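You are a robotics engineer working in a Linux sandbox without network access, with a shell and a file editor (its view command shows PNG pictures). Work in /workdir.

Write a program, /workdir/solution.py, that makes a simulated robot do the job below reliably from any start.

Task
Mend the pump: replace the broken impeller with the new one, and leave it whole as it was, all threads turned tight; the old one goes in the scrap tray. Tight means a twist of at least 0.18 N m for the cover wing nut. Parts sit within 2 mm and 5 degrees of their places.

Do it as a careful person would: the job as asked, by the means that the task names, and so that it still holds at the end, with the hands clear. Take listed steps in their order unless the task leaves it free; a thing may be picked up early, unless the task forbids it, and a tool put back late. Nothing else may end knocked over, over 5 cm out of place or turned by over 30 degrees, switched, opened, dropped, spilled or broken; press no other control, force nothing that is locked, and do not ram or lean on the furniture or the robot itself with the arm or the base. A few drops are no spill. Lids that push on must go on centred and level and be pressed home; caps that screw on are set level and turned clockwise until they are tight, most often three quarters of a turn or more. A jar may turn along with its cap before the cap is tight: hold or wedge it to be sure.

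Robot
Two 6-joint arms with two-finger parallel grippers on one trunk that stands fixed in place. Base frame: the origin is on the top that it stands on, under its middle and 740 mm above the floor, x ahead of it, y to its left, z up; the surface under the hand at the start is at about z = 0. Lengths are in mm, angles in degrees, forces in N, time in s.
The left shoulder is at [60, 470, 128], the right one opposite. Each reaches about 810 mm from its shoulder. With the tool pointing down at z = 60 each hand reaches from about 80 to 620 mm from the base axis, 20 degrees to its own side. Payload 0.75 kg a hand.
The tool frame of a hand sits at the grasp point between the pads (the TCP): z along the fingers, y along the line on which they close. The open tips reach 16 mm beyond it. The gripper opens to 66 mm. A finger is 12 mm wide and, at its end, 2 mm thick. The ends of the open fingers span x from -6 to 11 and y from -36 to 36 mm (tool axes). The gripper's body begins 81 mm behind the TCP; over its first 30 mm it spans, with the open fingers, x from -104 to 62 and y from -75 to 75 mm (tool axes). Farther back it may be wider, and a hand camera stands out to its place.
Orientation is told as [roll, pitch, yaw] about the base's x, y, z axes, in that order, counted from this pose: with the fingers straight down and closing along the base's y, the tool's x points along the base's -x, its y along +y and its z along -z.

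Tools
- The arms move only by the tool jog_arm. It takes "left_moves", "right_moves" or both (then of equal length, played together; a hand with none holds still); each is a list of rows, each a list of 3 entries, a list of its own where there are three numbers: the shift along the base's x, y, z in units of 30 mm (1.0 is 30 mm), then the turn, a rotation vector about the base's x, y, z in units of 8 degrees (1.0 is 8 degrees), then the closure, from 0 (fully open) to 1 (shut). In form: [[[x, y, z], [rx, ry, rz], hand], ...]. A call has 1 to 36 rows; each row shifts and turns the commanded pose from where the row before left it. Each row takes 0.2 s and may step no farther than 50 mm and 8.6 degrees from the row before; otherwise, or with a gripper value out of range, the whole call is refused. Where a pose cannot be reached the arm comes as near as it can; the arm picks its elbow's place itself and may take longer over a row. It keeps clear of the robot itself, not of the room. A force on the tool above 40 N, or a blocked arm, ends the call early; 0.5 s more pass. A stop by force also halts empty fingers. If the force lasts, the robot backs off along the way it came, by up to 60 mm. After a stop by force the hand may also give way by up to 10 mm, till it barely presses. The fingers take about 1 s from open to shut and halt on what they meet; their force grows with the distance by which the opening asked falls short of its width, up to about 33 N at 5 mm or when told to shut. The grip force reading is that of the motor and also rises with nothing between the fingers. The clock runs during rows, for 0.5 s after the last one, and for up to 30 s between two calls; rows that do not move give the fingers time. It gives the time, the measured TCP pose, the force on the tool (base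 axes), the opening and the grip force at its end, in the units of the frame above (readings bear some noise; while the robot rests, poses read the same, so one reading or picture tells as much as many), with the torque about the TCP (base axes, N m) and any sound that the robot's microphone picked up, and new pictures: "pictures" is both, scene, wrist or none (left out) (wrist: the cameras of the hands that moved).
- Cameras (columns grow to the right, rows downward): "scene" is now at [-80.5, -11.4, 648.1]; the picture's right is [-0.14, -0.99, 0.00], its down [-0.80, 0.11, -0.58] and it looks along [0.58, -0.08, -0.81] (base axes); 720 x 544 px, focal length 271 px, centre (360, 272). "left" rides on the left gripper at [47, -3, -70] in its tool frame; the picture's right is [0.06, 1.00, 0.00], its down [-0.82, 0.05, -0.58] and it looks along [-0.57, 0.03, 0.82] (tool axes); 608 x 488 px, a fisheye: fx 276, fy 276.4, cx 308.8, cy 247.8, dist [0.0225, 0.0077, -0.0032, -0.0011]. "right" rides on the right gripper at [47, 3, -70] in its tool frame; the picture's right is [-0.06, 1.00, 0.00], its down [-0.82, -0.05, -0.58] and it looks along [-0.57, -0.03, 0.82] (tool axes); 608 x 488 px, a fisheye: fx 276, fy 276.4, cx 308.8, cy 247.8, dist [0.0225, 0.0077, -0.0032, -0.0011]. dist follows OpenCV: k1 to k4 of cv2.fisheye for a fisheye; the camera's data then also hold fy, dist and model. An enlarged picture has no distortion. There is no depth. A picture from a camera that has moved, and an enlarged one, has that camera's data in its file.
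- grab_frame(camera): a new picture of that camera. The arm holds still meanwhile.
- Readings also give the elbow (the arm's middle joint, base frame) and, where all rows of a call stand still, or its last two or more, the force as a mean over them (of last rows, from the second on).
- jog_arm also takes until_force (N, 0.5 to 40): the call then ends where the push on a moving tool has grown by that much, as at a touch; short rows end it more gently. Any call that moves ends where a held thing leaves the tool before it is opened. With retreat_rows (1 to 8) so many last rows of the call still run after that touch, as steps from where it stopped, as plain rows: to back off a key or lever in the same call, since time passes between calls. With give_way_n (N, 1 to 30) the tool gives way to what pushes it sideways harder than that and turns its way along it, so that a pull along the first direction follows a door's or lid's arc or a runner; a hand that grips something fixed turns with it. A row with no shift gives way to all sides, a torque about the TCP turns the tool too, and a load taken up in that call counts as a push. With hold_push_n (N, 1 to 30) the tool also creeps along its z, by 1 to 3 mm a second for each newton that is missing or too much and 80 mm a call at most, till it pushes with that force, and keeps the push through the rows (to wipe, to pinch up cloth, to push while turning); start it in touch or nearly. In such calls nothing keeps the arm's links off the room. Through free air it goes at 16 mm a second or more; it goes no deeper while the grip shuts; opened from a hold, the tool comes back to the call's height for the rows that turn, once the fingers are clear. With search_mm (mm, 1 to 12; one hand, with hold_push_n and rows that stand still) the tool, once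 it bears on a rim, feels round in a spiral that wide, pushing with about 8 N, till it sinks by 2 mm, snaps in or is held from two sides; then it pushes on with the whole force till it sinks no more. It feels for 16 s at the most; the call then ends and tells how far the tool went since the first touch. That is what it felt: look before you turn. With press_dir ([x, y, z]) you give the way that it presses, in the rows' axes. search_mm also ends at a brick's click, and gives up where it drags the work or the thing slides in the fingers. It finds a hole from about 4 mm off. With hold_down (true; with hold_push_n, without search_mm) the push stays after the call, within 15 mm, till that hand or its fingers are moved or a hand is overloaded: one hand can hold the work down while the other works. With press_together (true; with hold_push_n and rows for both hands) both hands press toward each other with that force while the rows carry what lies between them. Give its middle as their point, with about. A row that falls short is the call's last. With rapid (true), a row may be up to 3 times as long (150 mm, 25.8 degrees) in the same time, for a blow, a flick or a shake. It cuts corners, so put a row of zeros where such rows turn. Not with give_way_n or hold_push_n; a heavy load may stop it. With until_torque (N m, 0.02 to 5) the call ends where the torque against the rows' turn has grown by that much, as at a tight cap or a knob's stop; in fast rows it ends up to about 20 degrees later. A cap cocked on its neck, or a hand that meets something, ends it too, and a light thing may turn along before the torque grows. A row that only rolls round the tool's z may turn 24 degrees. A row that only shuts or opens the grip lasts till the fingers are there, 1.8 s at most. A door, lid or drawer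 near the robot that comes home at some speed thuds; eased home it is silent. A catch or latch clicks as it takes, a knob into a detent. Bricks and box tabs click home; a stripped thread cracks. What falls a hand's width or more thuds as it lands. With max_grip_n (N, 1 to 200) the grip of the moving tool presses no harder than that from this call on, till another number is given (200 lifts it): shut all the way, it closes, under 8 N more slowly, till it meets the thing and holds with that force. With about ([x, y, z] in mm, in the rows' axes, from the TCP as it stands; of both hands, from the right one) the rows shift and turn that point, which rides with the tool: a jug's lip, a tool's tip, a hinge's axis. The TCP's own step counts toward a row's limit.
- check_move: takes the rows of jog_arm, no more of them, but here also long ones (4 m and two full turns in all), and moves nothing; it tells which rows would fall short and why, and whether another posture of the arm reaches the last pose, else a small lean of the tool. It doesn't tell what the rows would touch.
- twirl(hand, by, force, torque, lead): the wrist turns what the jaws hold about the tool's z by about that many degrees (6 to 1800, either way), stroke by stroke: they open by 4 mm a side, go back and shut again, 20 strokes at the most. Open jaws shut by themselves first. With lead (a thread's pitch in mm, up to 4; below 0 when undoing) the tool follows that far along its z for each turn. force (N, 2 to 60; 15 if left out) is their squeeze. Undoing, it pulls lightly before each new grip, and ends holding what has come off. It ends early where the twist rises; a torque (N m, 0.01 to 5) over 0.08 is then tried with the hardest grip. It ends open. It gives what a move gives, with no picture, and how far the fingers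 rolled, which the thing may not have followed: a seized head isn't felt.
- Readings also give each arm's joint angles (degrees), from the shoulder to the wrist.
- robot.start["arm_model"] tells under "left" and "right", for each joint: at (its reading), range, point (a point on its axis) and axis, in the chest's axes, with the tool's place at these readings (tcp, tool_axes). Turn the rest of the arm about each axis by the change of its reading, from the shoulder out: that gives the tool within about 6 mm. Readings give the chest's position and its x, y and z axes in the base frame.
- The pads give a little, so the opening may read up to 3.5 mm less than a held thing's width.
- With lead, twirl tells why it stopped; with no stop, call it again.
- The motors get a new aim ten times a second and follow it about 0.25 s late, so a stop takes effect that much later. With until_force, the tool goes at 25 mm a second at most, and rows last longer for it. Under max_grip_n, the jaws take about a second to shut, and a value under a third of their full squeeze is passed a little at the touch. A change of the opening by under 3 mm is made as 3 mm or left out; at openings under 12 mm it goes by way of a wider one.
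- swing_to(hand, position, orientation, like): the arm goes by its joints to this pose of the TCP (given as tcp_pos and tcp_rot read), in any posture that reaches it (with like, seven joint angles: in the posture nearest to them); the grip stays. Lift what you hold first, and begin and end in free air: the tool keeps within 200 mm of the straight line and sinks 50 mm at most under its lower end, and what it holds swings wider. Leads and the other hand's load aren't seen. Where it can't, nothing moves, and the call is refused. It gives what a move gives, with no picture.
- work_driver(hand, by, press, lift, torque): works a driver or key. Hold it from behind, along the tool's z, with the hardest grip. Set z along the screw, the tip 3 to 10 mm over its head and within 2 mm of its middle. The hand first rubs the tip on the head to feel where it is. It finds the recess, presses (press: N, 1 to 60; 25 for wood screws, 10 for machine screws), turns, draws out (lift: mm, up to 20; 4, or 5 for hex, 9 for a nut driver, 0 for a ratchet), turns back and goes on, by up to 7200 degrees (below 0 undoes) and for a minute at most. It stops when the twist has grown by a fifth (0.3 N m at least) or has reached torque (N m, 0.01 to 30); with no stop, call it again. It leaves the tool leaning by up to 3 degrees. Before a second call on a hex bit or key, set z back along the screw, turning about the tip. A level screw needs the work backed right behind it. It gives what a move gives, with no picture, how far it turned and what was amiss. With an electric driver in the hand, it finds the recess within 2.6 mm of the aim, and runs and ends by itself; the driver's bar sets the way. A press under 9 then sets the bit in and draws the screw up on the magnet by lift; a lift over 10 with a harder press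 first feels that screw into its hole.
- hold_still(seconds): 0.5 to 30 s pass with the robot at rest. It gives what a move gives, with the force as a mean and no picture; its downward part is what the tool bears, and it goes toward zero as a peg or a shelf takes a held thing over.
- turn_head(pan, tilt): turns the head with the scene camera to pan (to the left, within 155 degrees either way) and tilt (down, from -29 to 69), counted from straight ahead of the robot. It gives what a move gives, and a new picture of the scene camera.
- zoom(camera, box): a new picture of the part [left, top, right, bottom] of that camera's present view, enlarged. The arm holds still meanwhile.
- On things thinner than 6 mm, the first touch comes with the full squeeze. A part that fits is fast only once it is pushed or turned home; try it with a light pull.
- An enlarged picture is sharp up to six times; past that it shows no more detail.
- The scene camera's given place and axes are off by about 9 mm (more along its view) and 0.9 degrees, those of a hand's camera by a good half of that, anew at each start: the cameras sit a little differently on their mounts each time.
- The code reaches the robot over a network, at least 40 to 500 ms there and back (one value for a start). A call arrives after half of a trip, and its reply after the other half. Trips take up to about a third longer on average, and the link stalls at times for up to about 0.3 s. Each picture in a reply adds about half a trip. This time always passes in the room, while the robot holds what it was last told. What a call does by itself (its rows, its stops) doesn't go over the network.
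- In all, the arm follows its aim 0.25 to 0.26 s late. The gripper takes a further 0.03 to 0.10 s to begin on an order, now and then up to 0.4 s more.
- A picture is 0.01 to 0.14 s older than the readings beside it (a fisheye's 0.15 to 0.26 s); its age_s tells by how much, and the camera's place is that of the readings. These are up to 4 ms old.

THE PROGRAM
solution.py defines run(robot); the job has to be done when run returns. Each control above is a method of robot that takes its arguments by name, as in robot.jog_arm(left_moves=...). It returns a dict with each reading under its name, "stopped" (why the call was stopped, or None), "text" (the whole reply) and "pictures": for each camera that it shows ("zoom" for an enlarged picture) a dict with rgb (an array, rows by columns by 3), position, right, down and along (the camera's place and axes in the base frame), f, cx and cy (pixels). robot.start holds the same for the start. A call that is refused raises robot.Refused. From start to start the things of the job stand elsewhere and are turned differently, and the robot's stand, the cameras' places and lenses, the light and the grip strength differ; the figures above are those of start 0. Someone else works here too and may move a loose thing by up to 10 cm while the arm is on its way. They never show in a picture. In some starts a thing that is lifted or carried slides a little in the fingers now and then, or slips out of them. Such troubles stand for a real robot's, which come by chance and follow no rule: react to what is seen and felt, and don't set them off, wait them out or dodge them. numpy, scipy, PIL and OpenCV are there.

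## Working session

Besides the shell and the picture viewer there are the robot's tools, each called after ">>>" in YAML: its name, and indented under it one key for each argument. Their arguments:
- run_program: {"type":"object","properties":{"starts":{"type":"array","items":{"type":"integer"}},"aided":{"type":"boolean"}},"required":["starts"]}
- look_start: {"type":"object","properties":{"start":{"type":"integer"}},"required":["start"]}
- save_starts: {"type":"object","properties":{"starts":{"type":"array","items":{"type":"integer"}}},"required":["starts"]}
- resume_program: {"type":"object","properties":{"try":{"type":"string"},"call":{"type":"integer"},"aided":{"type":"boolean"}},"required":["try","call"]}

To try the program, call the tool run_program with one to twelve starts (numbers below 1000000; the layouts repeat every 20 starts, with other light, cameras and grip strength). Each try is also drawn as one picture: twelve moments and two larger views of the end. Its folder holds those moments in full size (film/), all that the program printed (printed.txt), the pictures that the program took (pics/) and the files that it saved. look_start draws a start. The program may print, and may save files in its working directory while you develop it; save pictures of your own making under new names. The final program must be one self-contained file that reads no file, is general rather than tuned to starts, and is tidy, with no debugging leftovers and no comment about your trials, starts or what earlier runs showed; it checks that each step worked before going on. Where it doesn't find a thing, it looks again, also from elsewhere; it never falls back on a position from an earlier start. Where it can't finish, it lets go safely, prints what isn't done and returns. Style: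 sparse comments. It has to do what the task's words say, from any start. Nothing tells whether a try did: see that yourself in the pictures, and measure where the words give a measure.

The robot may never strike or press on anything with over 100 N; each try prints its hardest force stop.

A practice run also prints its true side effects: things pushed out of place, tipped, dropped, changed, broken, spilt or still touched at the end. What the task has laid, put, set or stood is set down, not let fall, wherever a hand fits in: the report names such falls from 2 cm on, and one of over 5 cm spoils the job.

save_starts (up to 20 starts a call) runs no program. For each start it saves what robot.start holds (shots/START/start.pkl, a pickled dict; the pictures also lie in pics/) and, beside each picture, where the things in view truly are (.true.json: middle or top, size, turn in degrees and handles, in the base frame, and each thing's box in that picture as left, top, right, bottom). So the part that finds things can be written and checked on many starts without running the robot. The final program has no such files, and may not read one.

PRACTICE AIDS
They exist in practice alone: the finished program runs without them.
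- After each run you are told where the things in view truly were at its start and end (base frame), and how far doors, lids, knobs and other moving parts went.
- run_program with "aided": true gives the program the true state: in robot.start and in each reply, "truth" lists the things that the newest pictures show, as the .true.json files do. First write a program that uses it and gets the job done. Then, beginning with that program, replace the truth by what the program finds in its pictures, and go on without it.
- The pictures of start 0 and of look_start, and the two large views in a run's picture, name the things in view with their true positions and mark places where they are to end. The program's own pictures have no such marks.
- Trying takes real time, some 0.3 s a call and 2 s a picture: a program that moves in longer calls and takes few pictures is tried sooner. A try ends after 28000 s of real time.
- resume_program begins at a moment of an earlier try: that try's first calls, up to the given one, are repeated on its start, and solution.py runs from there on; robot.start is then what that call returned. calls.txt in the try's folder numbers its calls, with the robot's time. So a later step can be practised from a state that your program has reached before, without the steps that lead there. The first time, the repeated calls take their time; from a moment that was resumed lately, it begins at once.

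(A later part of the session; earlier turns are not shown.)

```bash
cd /workdir && cat src/g_job.py
```

```text
from f_find import *

BEARING, TIGHT = 0.13, 0.34
FEELERS = ((0, 0), (1, 0), (-1, 0), (0, 1), (0, -1), (2, 0), (-2, 0), (0, 0))


class Job(Bench):
    def steps(self):
        outer = self.nuts + [self.cover, self.screen, self.cap]
        return ([('find the pump, the new impeller and the scrap tray', self.get_ready, None)]
                + [('take off the ' + part.name, self.take_off, part) for part in outer]
                + [('put the broken impeller in the scrap tray', self.scrap, self.old)]
                + [('fit the ' + part.name, self.mount, part) for part in [self.new] + outer[::-1]])

    def get_ready(self, _):
        for hand in self.hands:
            hand.park()
        for thing in (self.pump, self.tray, self.new):
            self.need(thing)
        for hand in sorted(self.hands, key=lambda hand: -hand.distance(self.pump.T)):
            if not hand.calibrated:
                self.other(hand).park()
                hand.calibrate(self.pump.items(), self.pump.T, hand.circle(apply(self.pump.T, [0, 0, 110])))
            if not hand.calibrated:
                self.pump.lost = True
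                raise Failed('the %s camera does not make out the pump' % hand.side)

    def hover(self, hand, part, goal):
        self.other(hand).park()
        hand.opening = part.opening
        hand.travel(above(goal, max(part.height - part.tip + 14, 168 - goal[2] if goal[2] > 70 else 30)))

    def hover_at_seat(self, hand, part, yaw=None):
        self.hover(hand, part, hand.spec_on(part, self.seat(part), yaw))

    def grip(self, hand, part, T, goal):
        over = above(goal, part.height - part.tip + (12 if part is self.old else 5))
        hand.move(over)
        hand.settle(over, within=(1.5, 3, 1.5, 3))
        hand.glide(goal)
        if hand.spec()[2] > goal[2] + 3.5:
            raise Failed('the fingers do not get down to the ' + part.name)
        hand.settle(goal, within=(0.7, 1.1, 1, 2), tries=5)
        hand.ease()
        hand.jaws(0)
        note('grip', part.name, hand.width, hand.spec() - goal, hand.trims)
        if abs(hand.width - part.width) > 3:
            raise Failed('the fingers missed the ' + part.name)
        hand.part, hand.grasp = part, inv(hand.tool()) @ T

    def release(self, hand):
        part, hand.part = hand.part, None
        hand.ease()
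        T, here = hand.tool() @ hand.grasp, hand.spec()
        hand.jaws(part.opening)
        hand.move(above(here, max(part.height - part.tip + 14, 164 - here[2] if T[2, 3] > 50 else 30)))
        return T

    def take_off(self, part):
        if part.local is not None:
            able = self.able_hands(part, self.seat(part))
            self.detach(next((hand for hand in able if self.free_spot(part, [hand]) is not None), able[0]), part)
        for hand in self.hands:
            if hand.part is part:
                self.lay(hand, self.free_spot(part, [hand]))
        self.need(part)

    def detach(self, hand, part):
        {Nut: self.unscrew, Cap: self.pull_cap}.get(type(part), self.lift_out)(hand, part)

    def lift_out(self, hand, part):
        self.hover_at_seat(hand, part)
        T = self.sight_pump(hand) @ part.local
        self.grip(hand, part, T, hand.spec_on(part, T))
        if hand.rise(part.entry + 4) > 8:
            raise Failed('the %s sticks' % part.name)
        part.local = None

    def pick(self, hand, part):
        for _ in range(3):
            try:
                self.hover(hand, part, self.stance(hand, part, hand.bearing(part.T[:3, 3])))
            except Stopped as stop:
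                raise self.miss(part) from stop
            T = self.sight_part(hand, part, part.T, 24)
            if T is None:
                raise self.miss(part)
            part.T, part.vouched = levelled(T, part.tip), True
            goal = self.stance(hand, part, hand.spec()[5])
            if norm(goal[:2] - hand.spec()[:2]) < 9 and norm(goal[3:5] - hand.spec()[3:5]) < 6:
                break
        self.grip(hand, part, part.T, goal)
        hand.rise(15)

    def lay(self, hand, p):
        part = hand.part
        if p is None:
            raise Failed('there is no free place for the ' + part.name)
        self.other(hand).park()
        hand.travel(above(hand.spec_for(pose(p), hand.grasp, 1), 45))
        self.sight_held(hand)
        goal = hand.spec_for(pose(p), hand.grasp, 1)
        hand.move(above(goal, 8))
        hand.settle(above(goal, 8), within=(3, 1.5, 1.2, 5))
        hand.glide(above(goal, -2))
        note('lay', part.name, hand.spec() - goal)
        if hand.spec()[2] > goal[2] + 5.5:
            raise Failed('something lies under the ' + part.name)
        part.T = upright(np.r_[self.release(hand)[:2, 3], p[2]], heading(tool_pose(goal) @ hand.grasp))
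        T = self.sight_part(hand, part, part.T, 10)
        part.T, part.lost = part.T if T is None else levelled(T), T is None

    def fetch(self, hand, part):
        """Gets the part squarely into this hand, by way of the other one and the table if need be."""
        other = self.other(hand)
        for _ in range(4):
            if other.part is part:
                self.lay(other, self.free_spot(part, self.hands))
            elif hand.part is part:
                if self.sight_held(hand) and hand.holds_squarely():
                    return
                self.lay(hand, self.free_spot(part, [hand]))
            self.pick(other if hand.distance(self.need(part)) > 565 else hand, part)
        raise Failed('the %s does not come squarely into the fingers' % part.name)

    def scrap(self, part):
        hand = min(self.hands, key=lambda hand: hand.distance(self.need(self.tray)))
        if part.local is not None:
            self.lift_out(self.hand_for(part, self.tray.T), part)
        if not self.in_tray(part):
            self.fetch(hand, part)
            self.other(hand).park()
            hand.travel(above(hand.spec_for(self.tray.T, hand.grasp, 1), 130))
            view = hand.look()
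            view.blinds.append((part.shape, hand.tool() @ hand.grasp))
            found = scan(view, self.tray.items(), self.tray.T, [8, 8, 2, 0.5, 0.5, 5], 24, (0, -6, 6))
            keep('tray', view, T=found.T, quality=found.quality)
            note('tray', round(found.quality, 2), gap(found.T, self.tray.T))
            if found.quality < GOOD or not self.tray.has_its_colour(view, found.T):
                raise self.miss(self.tray)
            self.tray.T = levelled(found.T)
            self.lay(hand, apply(self.tray.T, [0, 0, 4]))
        if not self.in_tray(part):
            raise Failed('the broken impeller is not in the scrap tray')

    def in_tray(self, part):
        if any(hand.part is part for hand in self.hands):
            return False
        return np.abs(apply(inv(self.tray.T), self.need(part)[:3, 3])[:2]).max() < 42

    def brace(self, hand):
        """Lays the shut fingers across the housing's rim, clear of the studs, and presses the pump down."""
        centre, out, best = self.pump.T[:3, 3], rz(hand.bearing(self.pump.T[:3, 3])), -np.inf
        for side in np.arange(-32, 33, 4.0):
            p = centre + out @ [-np.sqrt(41 ** 2 - side ** 2), side, 105]
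            studs = (apply(self.pump.T, [[60, 0, 0], [-60, 0, 0]]) - p) @ out
            room = min(abs(across) if along < 10 else 99 for along, across, _ in studs)
            merit = min(room, 22) - abs(side) / 200 - np.abs(apply(inv(self.pump.T), p)[:2] / (80, 60)).max()
            if merit > best:
                best, spot = merit, p
        contact = (11.5, 0, 4)
        far, near, down = (hand.flat_joints(spot + d, contact) for d in (out @ [-60, 0, 70], [0, 0, 18], [0, 0, -2]))
        hand.jaws(0)
        hand.venture(far)
        hand.venture(near)
        if norm(apply(hand.tool(), contact) - spot - [0, 0, 18]) > 7:
            raise Failed('the holding hand does not get over the rim')
        hand.venture(down)
        for force in (8, 15, 20, 24):
            hand.bear(-force, tip=contact)
            note('brace', force, apply(hand.tool(), contact) - spot, hand.force)
            if norm(hand.force) > 25:
                break
        if abs(apply(hand.tool(), contact)[2] - spot[2]) > 6:
            raise Failed('the holding hand is not on the rim')

    def pull_cap(self, hand, cap):
        holder = self.other(hand)
        yaw = holder.bearing(self.pump.T[:3, 3])
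        yaw = hand.bearing(self.pump.T[:3, 3]) + np.clip(wrap(yaw - hand.bearing(self.pump.T[:3, 3])), -155, 155)
        self.hover_at_seat(hand, cap, yaw)
        self.sight_pump(hand)
        self.brace(holder)
        T = self.sight_pump(hand) @ cap.local
        self.grip(hand, cap, T, hand.spec_on(cap, T, yaw))
        start = hand.spec()
        for force in range(9, 38, 4):
            hand.bear(force)
            note('pull', force, hand.spec() - start, hand.force, hand.width, holder.force, holder.tool()[2, 3])
            if hand.spec()[2] > start[2] + 9:
                break
        hand.move(above(start, 58))
        if not self.sight_held(hand):
            raise Failed('the red cap has not come off')
        cap.local = None
        holder.park()

    def stroke_yaw(self, hand, T, sense):
        """Where the tool has to stand for a long stroke with the wings between the fingers."""
        start = hand.bearing(T[:3, 3]) - 70 * sense
        return start + wrap(heading(T) - start, 180)

    def sight_nut(self, hand, nut, T):
        """Finds a nut on its stud; the pump is taken to have moved along with it."""
        seen = self.sight_part(hand, nut, T, 6, (1.5, 1.5, 1, 0.3, 0.3, 10))
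        if seen is None:
            raise Failed('the wing nut is not to be seen on its stud')
        seen = levelled(seen, 5)
        self.pump.T = pose((seen[:3, 3] - apply(self.pump.T, nut.seat[:3, 3])) * [1, 1, 0]) @ self.pump.T
        self.note_nut(nut, seen)
        return seen

    def regrip(self, hand, nut, T, sense):
        hand.jaws(nut.opening)
        hand.roll(self.stroke_yaw(hand, T, sense) - hand.spec()[5])
        T, yaw = self.sight_nut(hand, nut, T), hand.spec()[5]
        yaw += wrap(heading(T) - yaw, 180)
        yaw += 180 * sense * (abs(yaw - hand.bearing(T[:3, 3])) > 165)
        hand.settle(hand.spec_on(nut, nut.off_the_cover(T), yaw), within=(0.8, 1.1, 1.3, 2.5), tries=6)
        hand.ease()
        hand.jaws(0)
        return T

    def wind(self, hand, yaw, step, force=0.0):
        """Turns the tool to this yaw in steps; tells whether the twist has risen on the way."""
        for _ in range(int(abs(yaw - hand.spec()[5]) / step) + 1):
            hand.bear(force, np.clip(yaw - hand.spec()[5], -step, step))
            if abs(hand.moment[2]) > BEARING:
                return True
        return False

    def stroke(self, hand, nut, T, sense, step):
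        """Turns the nut until the wrist stands a quarter turn past its middle, or the twist rises."""
        start = hand.spec()
        bears = self.wind(hand, hand.bearing(start) + 90 * sense, step)
        turned = hand.spec()[5] - start[5]
        nut.undone += turned / 360
        note('stroke', round(turned), hand.width, (hand.spec() - start)[:5], hand.moment[2], hand.trims, 'z', T[2, 3] - 110)
        T = T @ upright((0, 0, turned / 360), wrap(hand.spec()[5] - heading(T), 180))
        self.note_nut(nut, T)
        return T, bears

    def comes_free(self, hand):
        """Pulls more lightly than would tip the pump, and on for as long as the tool follows."""
        start = hand.spec()
        while hand.spec()[2] < start[2] + 10:
            share = hand.bear(6.5)
            note('tug', share, hand.spec() - start, hand.force)
            if share < 0.3 or hand.force[2] < -11:
                if hand.spec()[2] > start[2] + 1.5:
                    hand.bear(-2)
                hand.ease()
                return False
        return True

    def reach_nut(self, hand, nut, sense):
        self.hover_at_seat(hand, nut, self.stroke_yaw(hand, self.seat(nut), sense))
        T = self.sight_nut(hand, nut, self.sight_pump(hand) @ nut.local)
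        self.grip(hand, nut, T, hand.spec_on(nut, nut.off_the_cover(T), self.stroke_yaw(hand, T, sense)))
        hand.part = None
        return T

    def note_nut(self, nut, T):
        nut.local = upright((nut.seat[0, 3], 0, T[2, 3]), heading(T) - heading(self.pump.T))

    def unscrew(self, hand, nut):
        T = self.reach_nut(hand, nut, 1)
        for _ in range(20):
            T, _ = self.stroke(hand, nut, T, 1, 25 if nut.undone < 0.1 else 65)
            if max(nut.undone, T[2, 3] - nut.level) > nut.thread - 0.7 and self.comes_free(hand):
                hand.part, hand.grasp, nut.local = nut, nut.grasp, None
                return
            T = self.regrip(hand, nut, T, 1)
        raise Failed('the wing nut does not come off')

    def approaches(self, hand, part, yaw=None):
        """Brings the held part down onto its guide, each time a little elsewhere; yields the tool's spec at the seat."""
        period = 1 if isinstance(part, Nut) else part.period
        clear = max(part.entry, 118 - part.level) + 10
        self.other(hand).park()
        spec = above(hand.spec_for(self.seat(part), hand.grasp, period, yaw), clear + 6)
        hand.travel(spec + np.r_[rz(spec[5])[:2, 0] * min(8 + 0.7 * part.radius, 32), 0, 0, 0, 0])
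        if not (self.sight_held(hand) and hand.holds_squarely()):
            self.lay(hand, self.free_spot(part, [hand]))
            raise Failed('the %s lay askew in the fingers' % part.name)
        seat = self.sight_pump(hand) @ part.seat
        if isinstance(part, Nut):
            seat = self.sight_stud(hand, seat)
        hand.move(above(hand.spec_for(seat, hand.grasp, period, yaw), clear))
        for dx, dy in FEELERS:
            goal = hand.spec_for(pose(rz(spec[5]) @ [1.1 * dx, 1.1 * dy, 0]) @ seat, hand.grasp, period, yaw)
            over = above(goal, part.entry + 2.5)
            if hand.spec()[2] < over[2]:
                hand.rise(over[2] + 1 - hand.spec()[2])
            else:
                hand.glide(above(over, 1))
            miss = hand.settle(over, hand.grasp[:3, 3], (0.35, 0.9, 0.7, 0.45 if part is self.cover else 2))
            hand.glide(above(goal, part.entry - part.bite))
            note('approach', part.name, (dx, dy), round(miss, 2), hand.trims, gap(hand.tool() @ hand.grasp, tool_pose(goal) @ hand.grasp), hand.force)
            keep('touch', hand.peer(apply(seat, [0, 0, 10]), 1.1 * part.radius + 12), tool=hand.tool(), grasp=hand.grasp, seat=seat)
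            yield goal
        raise Failed('the %s does not go on' % part.name)

    def sight_stud(self, hand, seat):
        T = seat @ up(-Nut.level)
        view = hand.peer(apply(T, [0, 0, 116]), 15)
        view.blinds.append((hand.part.shape, hand.tool() @ hand.grasp))
        cover = [(self.cover.shape, self.pump.T @ self.cover.local)]
        found = fit([view], [(self.pump.stud, pose())], T, [1, 1] + [0.01] * 4, (1.2, 0.8, 0.5, 0.4), cover)
        keep('stud', view, T=found.T, quality=found.quality)
        note('stud', round(found.quality, 2), gap(found.T, T))
        return (found.T if found.quality > GOOD else T) @ up(Nut.level)

    def mount(self, part):
        if part.local is not None:
            hand = self.hand_for(part, self.seat(part))
            if isinstance(part, Nut):
                return self.tighten(hand, part, self.reach_nut(hand, part, -1))
            self.hover_at_seat(hand, part)
            if self.sits(hand, part):
                return None
            self.detach(hand, part)
        holding = [hand for hand in self.hands if hand.part is part]
        hand = self.hand_for(part, holding[0].tool() if holding else self.need(part))
        self.fetch(hand, part)
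        return {Nut: self.screw_on, Cap: self.press_cap}.get(type(part), self.slide_on)(hand, part)

    def push(self, hand, height, forces):
        """Presses harder and harder until the tool has come down to this height."""
        for force in forces:
            if hand.spec()[2] < height:
                break
            hand.bear(-force)
            note('push', force, round(hand.spec()[2] - height, 2), hand.force, hand.width, hand.spec())
        return hand.spec()[2] < height

    def slide_on(self, hand, part):
        for goal in self.approaches(hand, part):
            if self.push(hand, goal[2] + part.entry - 2.8, (3, 6)):
                hand.glide(above(goal, -0.5))
                note('down', hand.spec() - goal, hand.force)
                if self.push(hand, goal[2] + 1.5, (5, 9, 13)):
                    break
        self.confirm(hand, part)

    def press_cap(self, hand, cap):
        for goal in self.approaches(hand, cap):
            if self.push(hand, goal[2] + 4.5, (4, 8)) and self.snap_home(hand):
                break
        self.confirm(hand, cap)

    def snap_home(self, hand):
        self.link.heard = ''
        for force in range(10, 35, 4):
            hand.bear(-force)
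            note('press', force, hand.spec(), hand.force, hand.width)
            if 'snap' in self.link.heard or 'click' in self.link.heard:
                return True
        hand.ease()
        return not self.comes_free(hand)

    def confirm(self, hand, part):
        part.local = part.seat @ spun(heading(inv(self.pump.T) @ self.release(hand)))
        if not self.sits(hand, part):
            raise Failed('the %s does not sit in its place' % part.name)

    def sits(self, hand, part):
        pump = self.sight_pump(hand)
        T = self.sight_part(hand, part, pump @ part.local, 4, (2, 2, 1.5, 1.5, 1.5, 5))
        if T is None:
            raise Failed('the %s is not to be seen in its place' % part.name)
        part.local = inv(pump) @ T
        note('seated', part.name, gap(part.local, part.seat), wrap(heading(part.local), part.period))
        off, turned = gap(part.local, part.seat), part is not self.new and abs(wrap(heading(part.local), part.period)) > 4.5
        if norm(off[:2]) > 1.8 or off[2] > 1.8 or lean(part.local) > 3 or turned:
            return False
        part.local = part.seat @ spun(heading(part.local))
        return True

    def screw_on(self, hand, nut):
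        middle = hand.bearing(self.seat(nut)[:3, 3])
        for goal in self.approaches(hand, nut, middle + 160):
            hand.bear(-3.5)
            note('rests', hand.spec() - goal)
            cocked = self.wind(hand, middle - 160, 55, -3.5)
            note('started', cocked, hand.spec() - goal, hand.force, hand.moment)
            if cocked:
                hand.roll(middle + 160 - hand.spec()[5])
            if not self.comes_free(hand):
                break
        hand.part, T = None, hand.tool() @ hand.grasp
        nut.undone = nut.thread + (hand.spec()[5] - middle - 160) / 360
        self.note_nut(nut, T)
        self.tighten(hand, nut, self.regrip(hand, nut, levelled(T, 5), -1))

    def tighten(self, hand, nut, T):
        for _ in range(20):
            T, bears = self.stroke(hand, nut, T, -1, 18 if nut.undone < 0.8 else 65)
            if bears and self.pull_tight(hand):
                break
            T = self.regrip(hand, nut, T, -1)
        else:
            raise Failed('the wing nut does not get tight')
        note('tight', nut.undone)
        hand.roll(3)
        hand.jaws(nut.opening)
        hand.move(above(hand.spec(), 35))
        if nut.undone > 0.8:
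            self.unscrew(hand, nut)
            raise Failed('the wing nut jams before it is down on the cover')

    def pull_tight(self, hand):
        """Turns on in small steps while the twist shows that the nut bears on the cover."""
        twists = [hand.moment[2]]
        while abs(hand.q[5]) < 160 and len(twists) < 20 and (len(twists) < 3 or max(twists[-2:]) > BEARING):
            hand.roll(-6)
            twists.append(hand.moment[2])
            if min(twists[-2:]) > TIGHT - 0.05 and twists[-1] > TIGHT:
                note('twists', np.array(twists), hand.width)
                return True
        note('twists short', np.array(twists), hand.width)
        hand.ease()
        return False

    def recover(self):
        """After a mishap: notes what has been dropped, lets go of what is fixed, and comes clear."""
        for hand in sorted(self.hands, key=lambda hand: bool(hand.way_back)):
            part = hand.part
            if part and part.local is None:
                hand.jaws(0)
                if hand.width < part.width - 5:
                    part.T, part.lost, hand.part = upright(hand.tool()[:3, 3] * [1, 1, 0]), True, None
            else:
                hand.part = None
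            if hand.way_back:
                hand.park()
            elif hand.spec()[2] < 170:
                hand.ease()
                if not hand.part and hand.opening == 0:
                    hand.jaws(hand.width + 14)
                hand.rise(175 - hand.spec()[2])

    def persist(self, step, part, tries=5):
        for attempt in range(tries):
            try:
                if attempt:
                    self.recover()
                step(part)
                return True
            except (Failed, self.link.robot.Refused) as why:
                print('Trouble:', why)
                note('TROUBLE', why)
        return False

    def finish(self, _):
        for hand in self.hands:
            if hand.part:
                self.lay(hand, self.free_spot(hand.part, [hand]))
            hand.park()


def run(robot):
    job = Job(robot)
    steps = job.steps()
    while steps and job.persist(*steps[0][1:]):
        del steps[0]
    if steps:
        job.persist(lambda _: job.recover(), None, 2)
        print('Not done: ' + '; '.join(text for text, _, _ in steps))
    job.persist(job.finish, None, 3)
```

```bash
cd /workdir && cat src/f_find.py src/e_hand.py
```

```text
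from e_hand import *


class Bench:
    """What is known of the things on the table, and the ways to find them."""

    def __init__(self, robot):
        self.link = Link(robot)
        self.hands, self.head = self.link.hands, self.link.head
        self.nuts, self.cover, self.screen, self.cap = [Nut(60), Nut(-60)], Cover(), Screen(), Cap()
        self.old, self.new = OldImpeller(), NewImpeller(mounted=False)
        self.parts = self.nuts + [self.cover, self.screen, self.cap, self.old, self.new]
        self.pump, self.tray = Pump(self.parts), Tray()

    def other(self, hand):
        return self.hands[hand is self.hands[0]]

    def lying(self, but=None):
        busy = [but] + [hand.part for hand in self.hands]
        return [part for part in self.parts if part.local is None and not part.lost and part not in busy]

    def in_the_way(self, thing):
        return [] if thing is self.pump or self.pump.lost else carried(self.pump.items(), self.pump.T)

    def examine(self, camera, thing, centre, radius):
        """Looks for a thing in an enlarged picture round a point on the table."""
        view = camera.peer(centre + [0, 0, thing.height / 2], radius + 1.3 * thing.radius)
        items, others = thing.items(), self.in_the_way(thing)
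        starts = sweep(view, items, [upright(centre, angle) for angle in thing.turns()], radius, 4, others)
        least = max(50, 0.7 * len(view.outline(carried(items, upright(centre)))[0]))
        found = max((fit([view], items, T, [10, 10, 8, 1, 1, 8], reaches, others, least)
                     for T in starts for reaches in (NARROW, WIDE)), key=quality, default=Fit(pose()))
        keep('examine', view, thing=type(thing).__name__, T=found.T, quality=found.quality)
        note('examine', thing.name, centre, round(found.quality, 2), found.T[:3, 3], round(heading(found.T)), thing.has_its_colour(view, found.T))
        middle = np.array([0, 0, 0.6 * thing.height])
        T = upright(view.on_plane(view.project(apply(found.T, middle)), middle[2] + thing.floor) - middle, heading(found.T))
        taken = [(part.T, 15) for part in self.lying(thing)] + [(S, 15) for S in thing.decoys] + [(S, 62) for _, S in others[:1]]
        plausible = thing.has_its_colour(view, found.T) and all(norm(S[:2, 3] - T[:2, 3]) > apart for S, apart in taken)
        return Fit(T, found.quality * plausible)

    def outlooks(self):
        """The cameras to search with, each with its view: the head's, then the hands' from over the table."""
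        for hand in self.hands:
            hand.park()
        for aside in (0, 25, -25):
            yield self.head, self.head.look(aside)
        for hand in self.hands:
            for x, y, yaw in ((340, 100, 90), (300, 150, -90), (170, 220, 0)):
                p = np.array([x, y * np.sign(hand.shoulder[1]), 250])
                hand.travel(np.r_[p, 0, 0, hand.bearing(p) + yaw])
                yield hand, hand.look()
            hand.park()

    def hunt(self, thing):
        """Searches the table: the likeliest places first, then outward from where the thing last was."""
        grid = np.array(list(itertools.product(range(-40, 500, 100), range(-400, 401, 100), [2])), float)
        grid = grid[np.argsort(np.linalg.norm(grid - thing.T[:3, 3], axis=1))]
        for camera, view in self.outlooks():
            places, best = [], Fit(thing.T)
            if thing.radius > 20 and camera is self.head:
                poses = [upright((250, y, 0), angle) for y in (-220, 220) for angle in range(0, min(thing.period, 180), 12)]
                likely = sweep(view, thing.items(), poses, 220, 12, self.in_the_way(thing))
                places = [(T[:3, 3] + [0, 0, 2], 20) for T in likely if thing.has_its_colour(view, T)]
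            near = np.linalg.norm(grid - view.T[:3, 3], axis=1) < 1.6 * view.T[2, 3]
            for centre, radius in places + [(centre, 55) for centre in grid[near & view.clear(grid)]]:
                best = max(best, self.examine(camera, thing, centre, radius), key=quality)
                if best.quality > thing.sure:
                    break
            if best.quality > GOOD:
                thing.T, thing.lost, thing.vouched = best.T, False, best.quality > thing.sure
                return
        thing.decoys = []
        raise Failed('the %s cannot be found' % thing.name)

    def miss(self, thing):
        """A thing is not where it was thought to be; a doubtful find is not taken for it again."""
        thing.lost, thing.decoys = True, thing.decoys + [thing.T] * (not thing.vouched)
        return Failed('the %s is not where it was' % thing.name)

    def need(self, thing):
        if thing.lost:
            self.hunt(thing)
        return thing.T

    def seat(self, part):
        return self.need(self.pump) @ (part.seat if part.local is None else part.local)

    def able_hands(self, part, T):
        """The hands that can work at the part's seat, the one nearest to T first."""
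        able = [hand for hand in self.hands
                if hand.reaches(above(hand.spec_for(self.seat(part), part.grasp, 1), part.entry + 12), 4)]
        able = able or [min(self.hands, key=lambda hand: hand.distance(self.seat(part)))]
        return sorted(able, key=lambda hand: hand.distance(T))

    def hand_for(self, part, T):
        return self.able_hands(part, T)[0]

    def sight_pump(self, hand):
        """The pump's pose as this hand's camera sees it now."""
        view = hand.look()
        if hand.part:
            view.blinds.append((hand.part.shape, hand.tool() @ hand.grasp))
        if self.other(hand).way_back:
            view.blinds.append((finger_solids(0), self.other(hand).tool()))
        found = scan(view, self.pump.items(), self.pump.T, [4, 4, 1, 0.3, 0.3, 3], 14, (0, -4, 4, -8, 8))
        keep('pump', view, T=found.T, quality=found.quality)
        note('pump', round(found.quality, 2), gap(found.T @ up(105), self.pump.T @ up(105)))
        if found.quality < GOOD:
            raise self.miss(self.pump)
        T = levelled(found.T, 105)
        self.pump.T = upright(T[:3, 3] * [1, 1, 0], heading(T))
        return T

    def sight_part(self, hand, part, T, radius, sigma=(4, 4, 1.5, 0.4, 0.4, 8)):
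        view = hand.peer(apply(T, [0, 0, part.height / 2]), 1.15 * part.radius + radius)
        found = scan(view, part.items(), T, sigma, radius, wrap(part.turns(), part.period))
        keep('part', view, thing=type(part).__name__, T=found.T, quality=found.quality)
        note('part', part.name, round(found.quality, 2), gap(found.T, T))
        return found.T if found.quality > GOOD else None

    def sight_held(self, hand):
        """Measures how the part lies in the fingers."""
        part, tool = hand.part, hand.tool()
        if hand.width < part.width - 5:
            raise Failed('the %s has slipped out' % part.name)
        middle = apply(tool @ hand.grasp, [0, 0, part.height / 2])
        view, items = hand.peer(middle, 1.1 * part.radius + 10), carried(part.items(), hand.grasp)
        found = fit([view], items, tool, [3, 2, 2, 0.7, 2, 6])
        for turns, swings in (((0, -9, 9, -18, 18, -27, 27), [0]), ((0, -18, 18), (-7, 7, -15, 15, -25, 25))):
            if found.quality < SURE:
                guesses = [tool @ nudge([0, 0, 12, 0, swing, 0]) @ up(-12) @ hand.grasp @ spun(turn) @ inv(hand.grasp)
                           for swing in swings for turn in turns[:1 if part.period == 1 else None]]
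                reach = 2 * int(4 * view.scale(middle))
                starts = [found.T] + guesses + [T for guess in guesses for T in slide(view, items, guess, reach, 1)]
                better = best_fit(view, items, starts, [3, 2, 3, 0.7, 3, 8])
                found = better if better.quality > found.quality + 0.08 * any(swings) else found
        keep('held', view, thing=type(part).__name__, T=found.T @ hand.grasp, quality=found.quality, tool=tool, grasp=hand.grasp)
        note('held', part.name, round(found.quality, 2), gap(inv(tool) @ found.T @ hand.grasp, hand.grasp), 'width', hand.width)
        if found.quality > GOOD:
            hand.grasp = inv(tool) @ found.T @ hand.grasp
        return found.quality > GOOD

    def survey(self, part):
        """Points on the table, and how far each is from anything but bare wood."""
        view = self.head.look()
        x, y = np.meshgrid(np.arange(-60, 480, 4.0), np.arange(-440, 440, 4.0), indexing='ij')
        points = np.stack([x, y, 0 * x], -1)
        pixels = view.project(points)
        hue = np.diff(np.log(view.sample(cv2.GaussianBlur(view.rgb.astype(np.float32), (0, 0), 1), pixels) + 6), axis=-1)
        seen = view.inside(pixels)
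        bare = seen & (np.linalg.norm(hue - np.median(hue[seen & (x < 250) & (abs(y) < 330)], 0), axis=-1) < 0.2)
        room = 4 * cv2.distanceTransform(np.pad(bare, 1).astype(np.uint8), cv2.DIST_L2, 5)[1:-1, 1:-1]
        keep('spot', view, bare=bare)
        points, room = points.reshape(-1, 3), room.ravel()
        for thing in self.lying(part) + [self.pump]:
            room = np.minimum(room, np.linalg.norm(points - thing.T[:3, 3], axis=1) - thing.radius - 8)
        return points, room

    def best_spot(self, points, room, part, hands):
        size, middle = max(part.radius, 18), self.pump.T[:3, 3]
        reach = np.array([np.linalg.norm((points - hand.shoulder - hand.base)[:, :2], axis=1) for hand in hands])
        cost = np.abs(reach - 310).max(0) + 0.6 * np.linalg.norm(points - middle, axis=1)
        cost += 8 * np.maximum(size + 28 - room, 0) + 3 * np.abs(points[:, 0] - np.clip(points[:, 0], 50, middle[0]))
        usable = ((room > size + 10) & (reach.min(0) > 215) & (reach.max(0) < 555)
                  & (np.linalg.norm(points, axis=1) > 125) & (points[:, 0] < middle[0] + 70))
        for p in points[usable][np.argsort(cost[usable])]:
            specs = [hand.spec_for(pose(p), part.grasp, 1) for hand in hands]
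            if all(self.clearance(hand, part, spec) > 0 and hand.reaches(spec, 10) for hand, spec in zip(hands, specs)):
                return p
        return None

    def free_spot(self, part, hands):
        """A bare place at which these hands can set the part down; room is left for the cover and for a handover."""
        points, room = self.survey(part)
        later = [(self.new, self.hands)] if len(hands) == 1 else []
        if self.cover.local is not None and part is not self.cover:
            later.append((self.cover, [self.hand_for(self.cover, self.pump.T)]))
        rooms = [room]
        for thing, users in later[::-1]:
            p = self.best_spot(points, rooms[-1], thing, users)
            if p is not None:
                rooms.append(np.minimum(rooms[-1], np.linalg.norm(points - p, axis=1) - thing.radius - 14))
        spots = (self.best_spot(points, room, part, hands) for room in rooms[::-1])
        return next((p for p in spots if p is not None), None)

    def clearance(self, hand, part, spec):
        """How far the gripper stays from the pump, the head's post and the other parts, all taken as upright posts."""
        posts = [((nut.seat[0, 3], 0, 120 if nut.local is None else 138), 22) for nut in self.nuts]
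        posts += [((0, 0, 108), 50), ((0, 0, 126 if self.cover.local is None else 148), 24), ((20, 50, 95), 30)]
        posts = [(apply(self.pump.T, top), radius) for top, radius in posts] + [(hand.base + [0, 0, 700], 40)]
        posts += [(apply(other.T, [0, 0, other.height]), 18) for other in self.lying(part)]
        points = apply(tool_pose(spec), gripper_points(part.opening))
        return min(np.maximum(points[:, 2] - top[2], np.linalg.norm(points[:, :2] - top[:2], axis=1) - radius).min()
                   for top, radius in posts)

    def stance(self, hand, part, near):
        """The tool's spec for gripping a part on the table: upright and near this yaw, as far as there is room."""
        middle, ways = hand.bearing(part.T[:3, 3]), []
        for yaw, tilt in itertools.product(np.r_[near, middle + np.arange(-150, 151, 15)], (0, -13, 13, -25, 25)):
            for period in {part.period, 1}:
                spec = hand.spec_for(part.T, part.leaning_grasp(tilt), period, yaw)
                askew = abs(wrap(spec[5] - part.twist - heading(part.T), part.period)) > 3
                if isinstance(part, Nut) and abs(wrap(spec[5] - heading(part.T), 180)) > 40:
                    continue
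                cost = abs(spec[5] - near) / 100 + abs(tilt) / 3 + 3 * askew
                ways.append((cost + max(-self.clearance(hand, part, spec), 0), spec))
        for _, spec in sorted(ways, key=lambda way: way[0]):
            if abs(spec[5] - middle) < 163 and hand.reaches(spec):
                return spec
        raise self.miss(part)
from b_arm import *
from d_parts import *


def camera_pose(picture):
    return pose(picture['position'], nearest_rotation(np.stack([picture[k] for k in ('right', 'down', 'along')], 1)))


def whitener(found, floor, about):
    """Weights for a fitted pose's error, with a least uncertainty that holds about the given point."""
    lever = np.eye(6)
    lever[:3, 3:] = np.radians(np.cross(about, np.eye(3)).T)
    spread = 4 * np.linalg.inv(found.information + 1e-4 * np.eye(6)) + lever @ np.diag(floor) ** 2 @ lever.T
    return np.linalg.cholesky(np.linalg.inv(spread)).T


class Hand(Arm):
    """An arm with its camera, calibrated on the fingers and on the pump."""

    def __init__(self, link, side):
        super().__init__(link, side)
        self.mount = self.given_mount = inv(self.reported) @ camera_pose(link.robot.start['pictures'][side])
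        self.sightings, self.finger_sighting, self.calibrated = [], None, False
        self.part, self.grasp, self.way_back = None, None, []
        self.home = np.r_[250, 360 * np.sign(self.shoulder[1]), 220, 0, 0, 0]
        self.home[5] = self.bearing(self.home)

    def view(self, picture, q=None):
        return View(picture, self.tool(q) @ self.mount, [(finger_solids(self.width), self.tool(q))])

    def snapshot(self):
        time.sleep(PICTURE_AGE)
        return self.link.call('grab_frame', camera=self.side)['pictures'][self.side]

    def look(self):
        return self.view(self.snapshot())

    def peer(self, p, radius):
        """An enlarged view round a point."""
        view = self.view(self.link.robot.start['pictures'][self.side])
        box = zoom_box(view, p, radius)
        time.sleep(PICTURE_AGE)
        return self.view(self.link.call('zoom', camera=self.side, box=box)['pictures']['zoom'])

    def find_fingers(self, pictures):
        views = [View(picture, self.mount) for picture in pictures]
        items = [(finger_edges(self.width), pose())]
        starts = [pose()]
        if self.finger_sighting is None:
            points, _, normals = views[0].outline(items)
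            shifts = np.array(list(itertools.product(np.arange(-22, 23, 2.0), repeat=3)))
            scores = sum(view.score(view.project(points + shifts[:, None]), normals, 5) for view in views)
            starts = [pose(shifts[k]) for k in best_few(scores, shifts, 4, 5)]
        found = max((fit(views, items, T, [9, 9, 9, 0.7, 0.7, 0.7]) for T in starts), key=quality)
        note(self.side, 'fingers', found.quality)
        if found.quality > GOOD:
            self.finger_sighting = (inv(self.mount) @ found.T, whitener(found, [0.15, 0.1, 0.3, 0.1, 0.15, 0.4], [4, 0, 10]))
            self.mount = inv(found.T) @ self.mount
        return found

    def adjust(self, pump):
        """Fits the joints' zero points, the arm's foot and the camera's mount to all sightings."""
        def unpack(x):
            return x[:6], x[6:9], self.given_mount @ nudge(x[9:])

        def errors(x):
            offsets, base, mount = unpack(x)
            out = [x / ([3] * 6 + [15, 15, 2] + [7] * 3 + [0.6] * 3)]
            if self.finger_sighting:
                out.append(self.finger_sighting[1] @ gap(inv(mount @ self.finger_sighting[0]), np.eye(4)))
            for q, seen, weight in self.sightings:
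                out.append(weight @ gap(inv(pose(base) @ self.chain.forward(q + offsets) @ mount @ seen) @ pump, np.eye(4)))
            return np.concatenate(out)

        solved = least_squares(errors, np.zeros(15), loss='soft_l1', f_scale=2)
        self.offsets, self.base, self.mount = unpack(solved.x)
        return norm(solved.fun[15:]) / np.sqrt(max(len(solved.fun) - 15, 1))

    def circle(self, middle):
        """Pictures of a point from several sides, each with the joint angles at which it was taken."""
        bearing, shots = self.bearing(middle), []
        for yaw, out, aside, height in ((0, 0, 0, 105), (-65, 0, 14, 95), (-130, -6, -8, 95), (-40, -16, 0, 130),
                                        (20, 12, 0, 85), (65, 0, -14, 95), (130, -6, 8, 95), (90, -8, 14, 100)):
            axis = rz(bearing) @ rot([aside, out, 0]) @ [0, 0, 1]
            for back in np.arange(0, 0.5, 0.04):
                d = unit(axis - back * rz(bearing)[:, 0])
                spec = tool_spec(pose(middle + height * d, turn_onto([0, 0, 1], d) @ rz(bearing + yaw) @ DOWN), bearing + yaw)
                if self.reaches(spec, 12):
                    break
            self.go(spec)
            shots.append((self.snapshot(), self.q))
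        return shots

    def sight(self, shot, items, pump, radius):
        view, sigma = self.view(*shot), [30, 30, 30, 6, 6, 6]
        fits = [fit([view], items, pump, sigma, WIDE)]
        if fits[0].quality < 0.75:
            starts = sweep(view, items, [pump @ spun(angle) for angle in (0, -4, 4)], radius, 4)
            fits += [fit([view], items, T, sigma, WIDE) for T in starts]
            for _ in range(2):
                fits = [fit([view], items, found.T, sigma, WIDE) for found in sorted(fits, key=quality)[-3:]]
        found = max(fits, key=quality)
        note(self.side, 'cal', round(found.quality, 2), gap(found.T @ up(100), pump @ up(100)))
        return found.quality, (shot[1], inv(view.T) @ found.T, whitener(found, [0.25] * 3 + [0.1] * 3, [0, 0, 100]))

    def calibrate(self, items, pump, shots):
        self.sightings, best = [], 0.0
        self.find_fingers([picture for picture, _ in shots])
        self.adjust(pump)
        for shot in shots:
            merit, sighting = self.sight(shot, items, pump, 50)
            if merit > best:
                best, self.sightings = merit, [sighting]
            if best > 0.78:
                break
        for _ in range(2 * (best > GOOD)):
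            self.adjust(pump)
            seen = [self.sight(shot, items, pump, 12) for shot in shots]
            self.sightings = [sighting for merit, sighting in seen if merit > max(GOOD, 0.8 * best)]
        misfit = self.adjust(pump)
        note(self.side, 'misfit', misfit, self.offsets, self.base, gap(inv(self.given_mount) @ self.mount, np.eye(4)))
        self.calibrated = len(self.sightings) >= 5 and misfit < 2.5 and self.finger_sighting is not None

    def distance(self, T):
        return norm(T[:2, 3] - (self.shoulder + self.base)[:2])

    def spec_for(self, T, grasp, period, yaw=None):
        """The tool's spec for a part at T, which may be turned by whole periods to bring the tool near this yaw."""
        yaw = self.bearing(T[:3, 3]) if yaw is None else yaw
        off = tool_spec(T @ inv(grasp), yaw)[5] - yaw
        return tool_spec(T @ spun(wrap(off, period) - off) @ inv(grasp), yaw)

    def spec_on(self, part, T, yaw=None):
        return self.spec_for(T, part.grasp, part.period if yaw is None else 1, yaw)

    def holds_squarely(self):
        return lean(DOWN @ self.grasp[:3, :3]) < 6

    def rise(self, height):
        """Goes straight up; returns by how much it fell short."""
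        goal = above(self.spec(), height)
        self.glide(goal)
        return goal[2] - self.spec()[2]

    def travel(self, goal, skyline=160.0):
        """Goes up, across and down, with all that hangs below the tool over the skyline."""
        here = self.spec()
        hang = max(16.0, self.grasp[2, 3] + 2 if self.part else 0)
        way = [np.r_[spec[:2], max(spec[2], skyline + hang), spec[3:]] for spec in (here, here, goal, goal)]
        if norm(goal[:2] - here[:2]) < 15 and abs(goal[5] - here[5]) < 10:
            way = []
        self.go(*map(self.within_reach, way + [goal]))

    def venture(self, q):
        """Goes by the joints, and remembers the way back."""
        self.way_back.append(self.q)
        self.shift(q)

    def park(self):
        while self.way_back:
            self.shift(self.way_back[-1])
            self.way_back.pop()
        if norm(self.spec()[:3] - self.home[:3]) > 30:
            self.travel(self.home)

    def flat_joints(self, p, contact):
        """Joint angles that bring a point of the tool to p, with the fingers pointing outward and nearly level."""
        def joints(x):
            return np.r_[x[:3], 0, x[3], -self.offsets[5] - self.offsets[3]]

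        def errors(x):
            T = self.tool(joints(x))
            return np.r_[apply(T, contact) - p, 200 * (T[2, 2] + np.sin(np.radians(13)))]

        return joints(least_squares(errors, [self.sign * self.bearing(p), -20, 120, -40]).x)


class Head:
    def __init__(self, link):
        self.link, self.picture, self.aside = link, link.robot.start['pictures']['scene'], 0
        self.pan, self.tilt = link.robot.start['head pan, tilt']

    def look(self, aside=0):
        if aside == self.aside:
            reply = self.link.call('grab_frame', camera='scene')
        else:
            reply = self.link.call('turn_head', pan=self.pan + aside, tilt=min(self.tilt + abs(aside) / 4, 69))
        self.picture, self.aside = reply['pictures']['scene'], aside
        return View(self.picture, camera_pose(self.picture))

    def peer(self, p, radius):
        view = View(self.picture, camera_pose(self.picture))
        return View(self.link.call('zoom', camera='scene', box=zoom_box(view, p, radius))['pictures']['zoom'], view.T)


def zoom_box(view, p, radius):
    half = np.clip(radius * view.scale(p), view.size[0] / 12, view.size[1] / 2 - 1)
    half = np.array([half * (view.size[0] / view.size[1] if view.dist is None else 1), half])
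    middle = np.clip(view.project(p), half, view.size - half - 1)
    return [int(v) for v in (*(middle - half), *(middle + half))]


class Link:
    def __init__(self, robot):
        self.robot, self.heard = robot, ''
        self.hands = [Hand(self, side) for side in ('left', 'right')]
        self.head = Head(self)

    def call(self, name, **arguments):
        reply = getattr(self.robot, name)(**arguments)
        self.heard += reply['text'].partition('heard:')[2].partition('\n')[0]
        for hand in self.hands:
            if hand.side + '_tcp_pos' in reply:
                hand.read(reply)
        return reply
```

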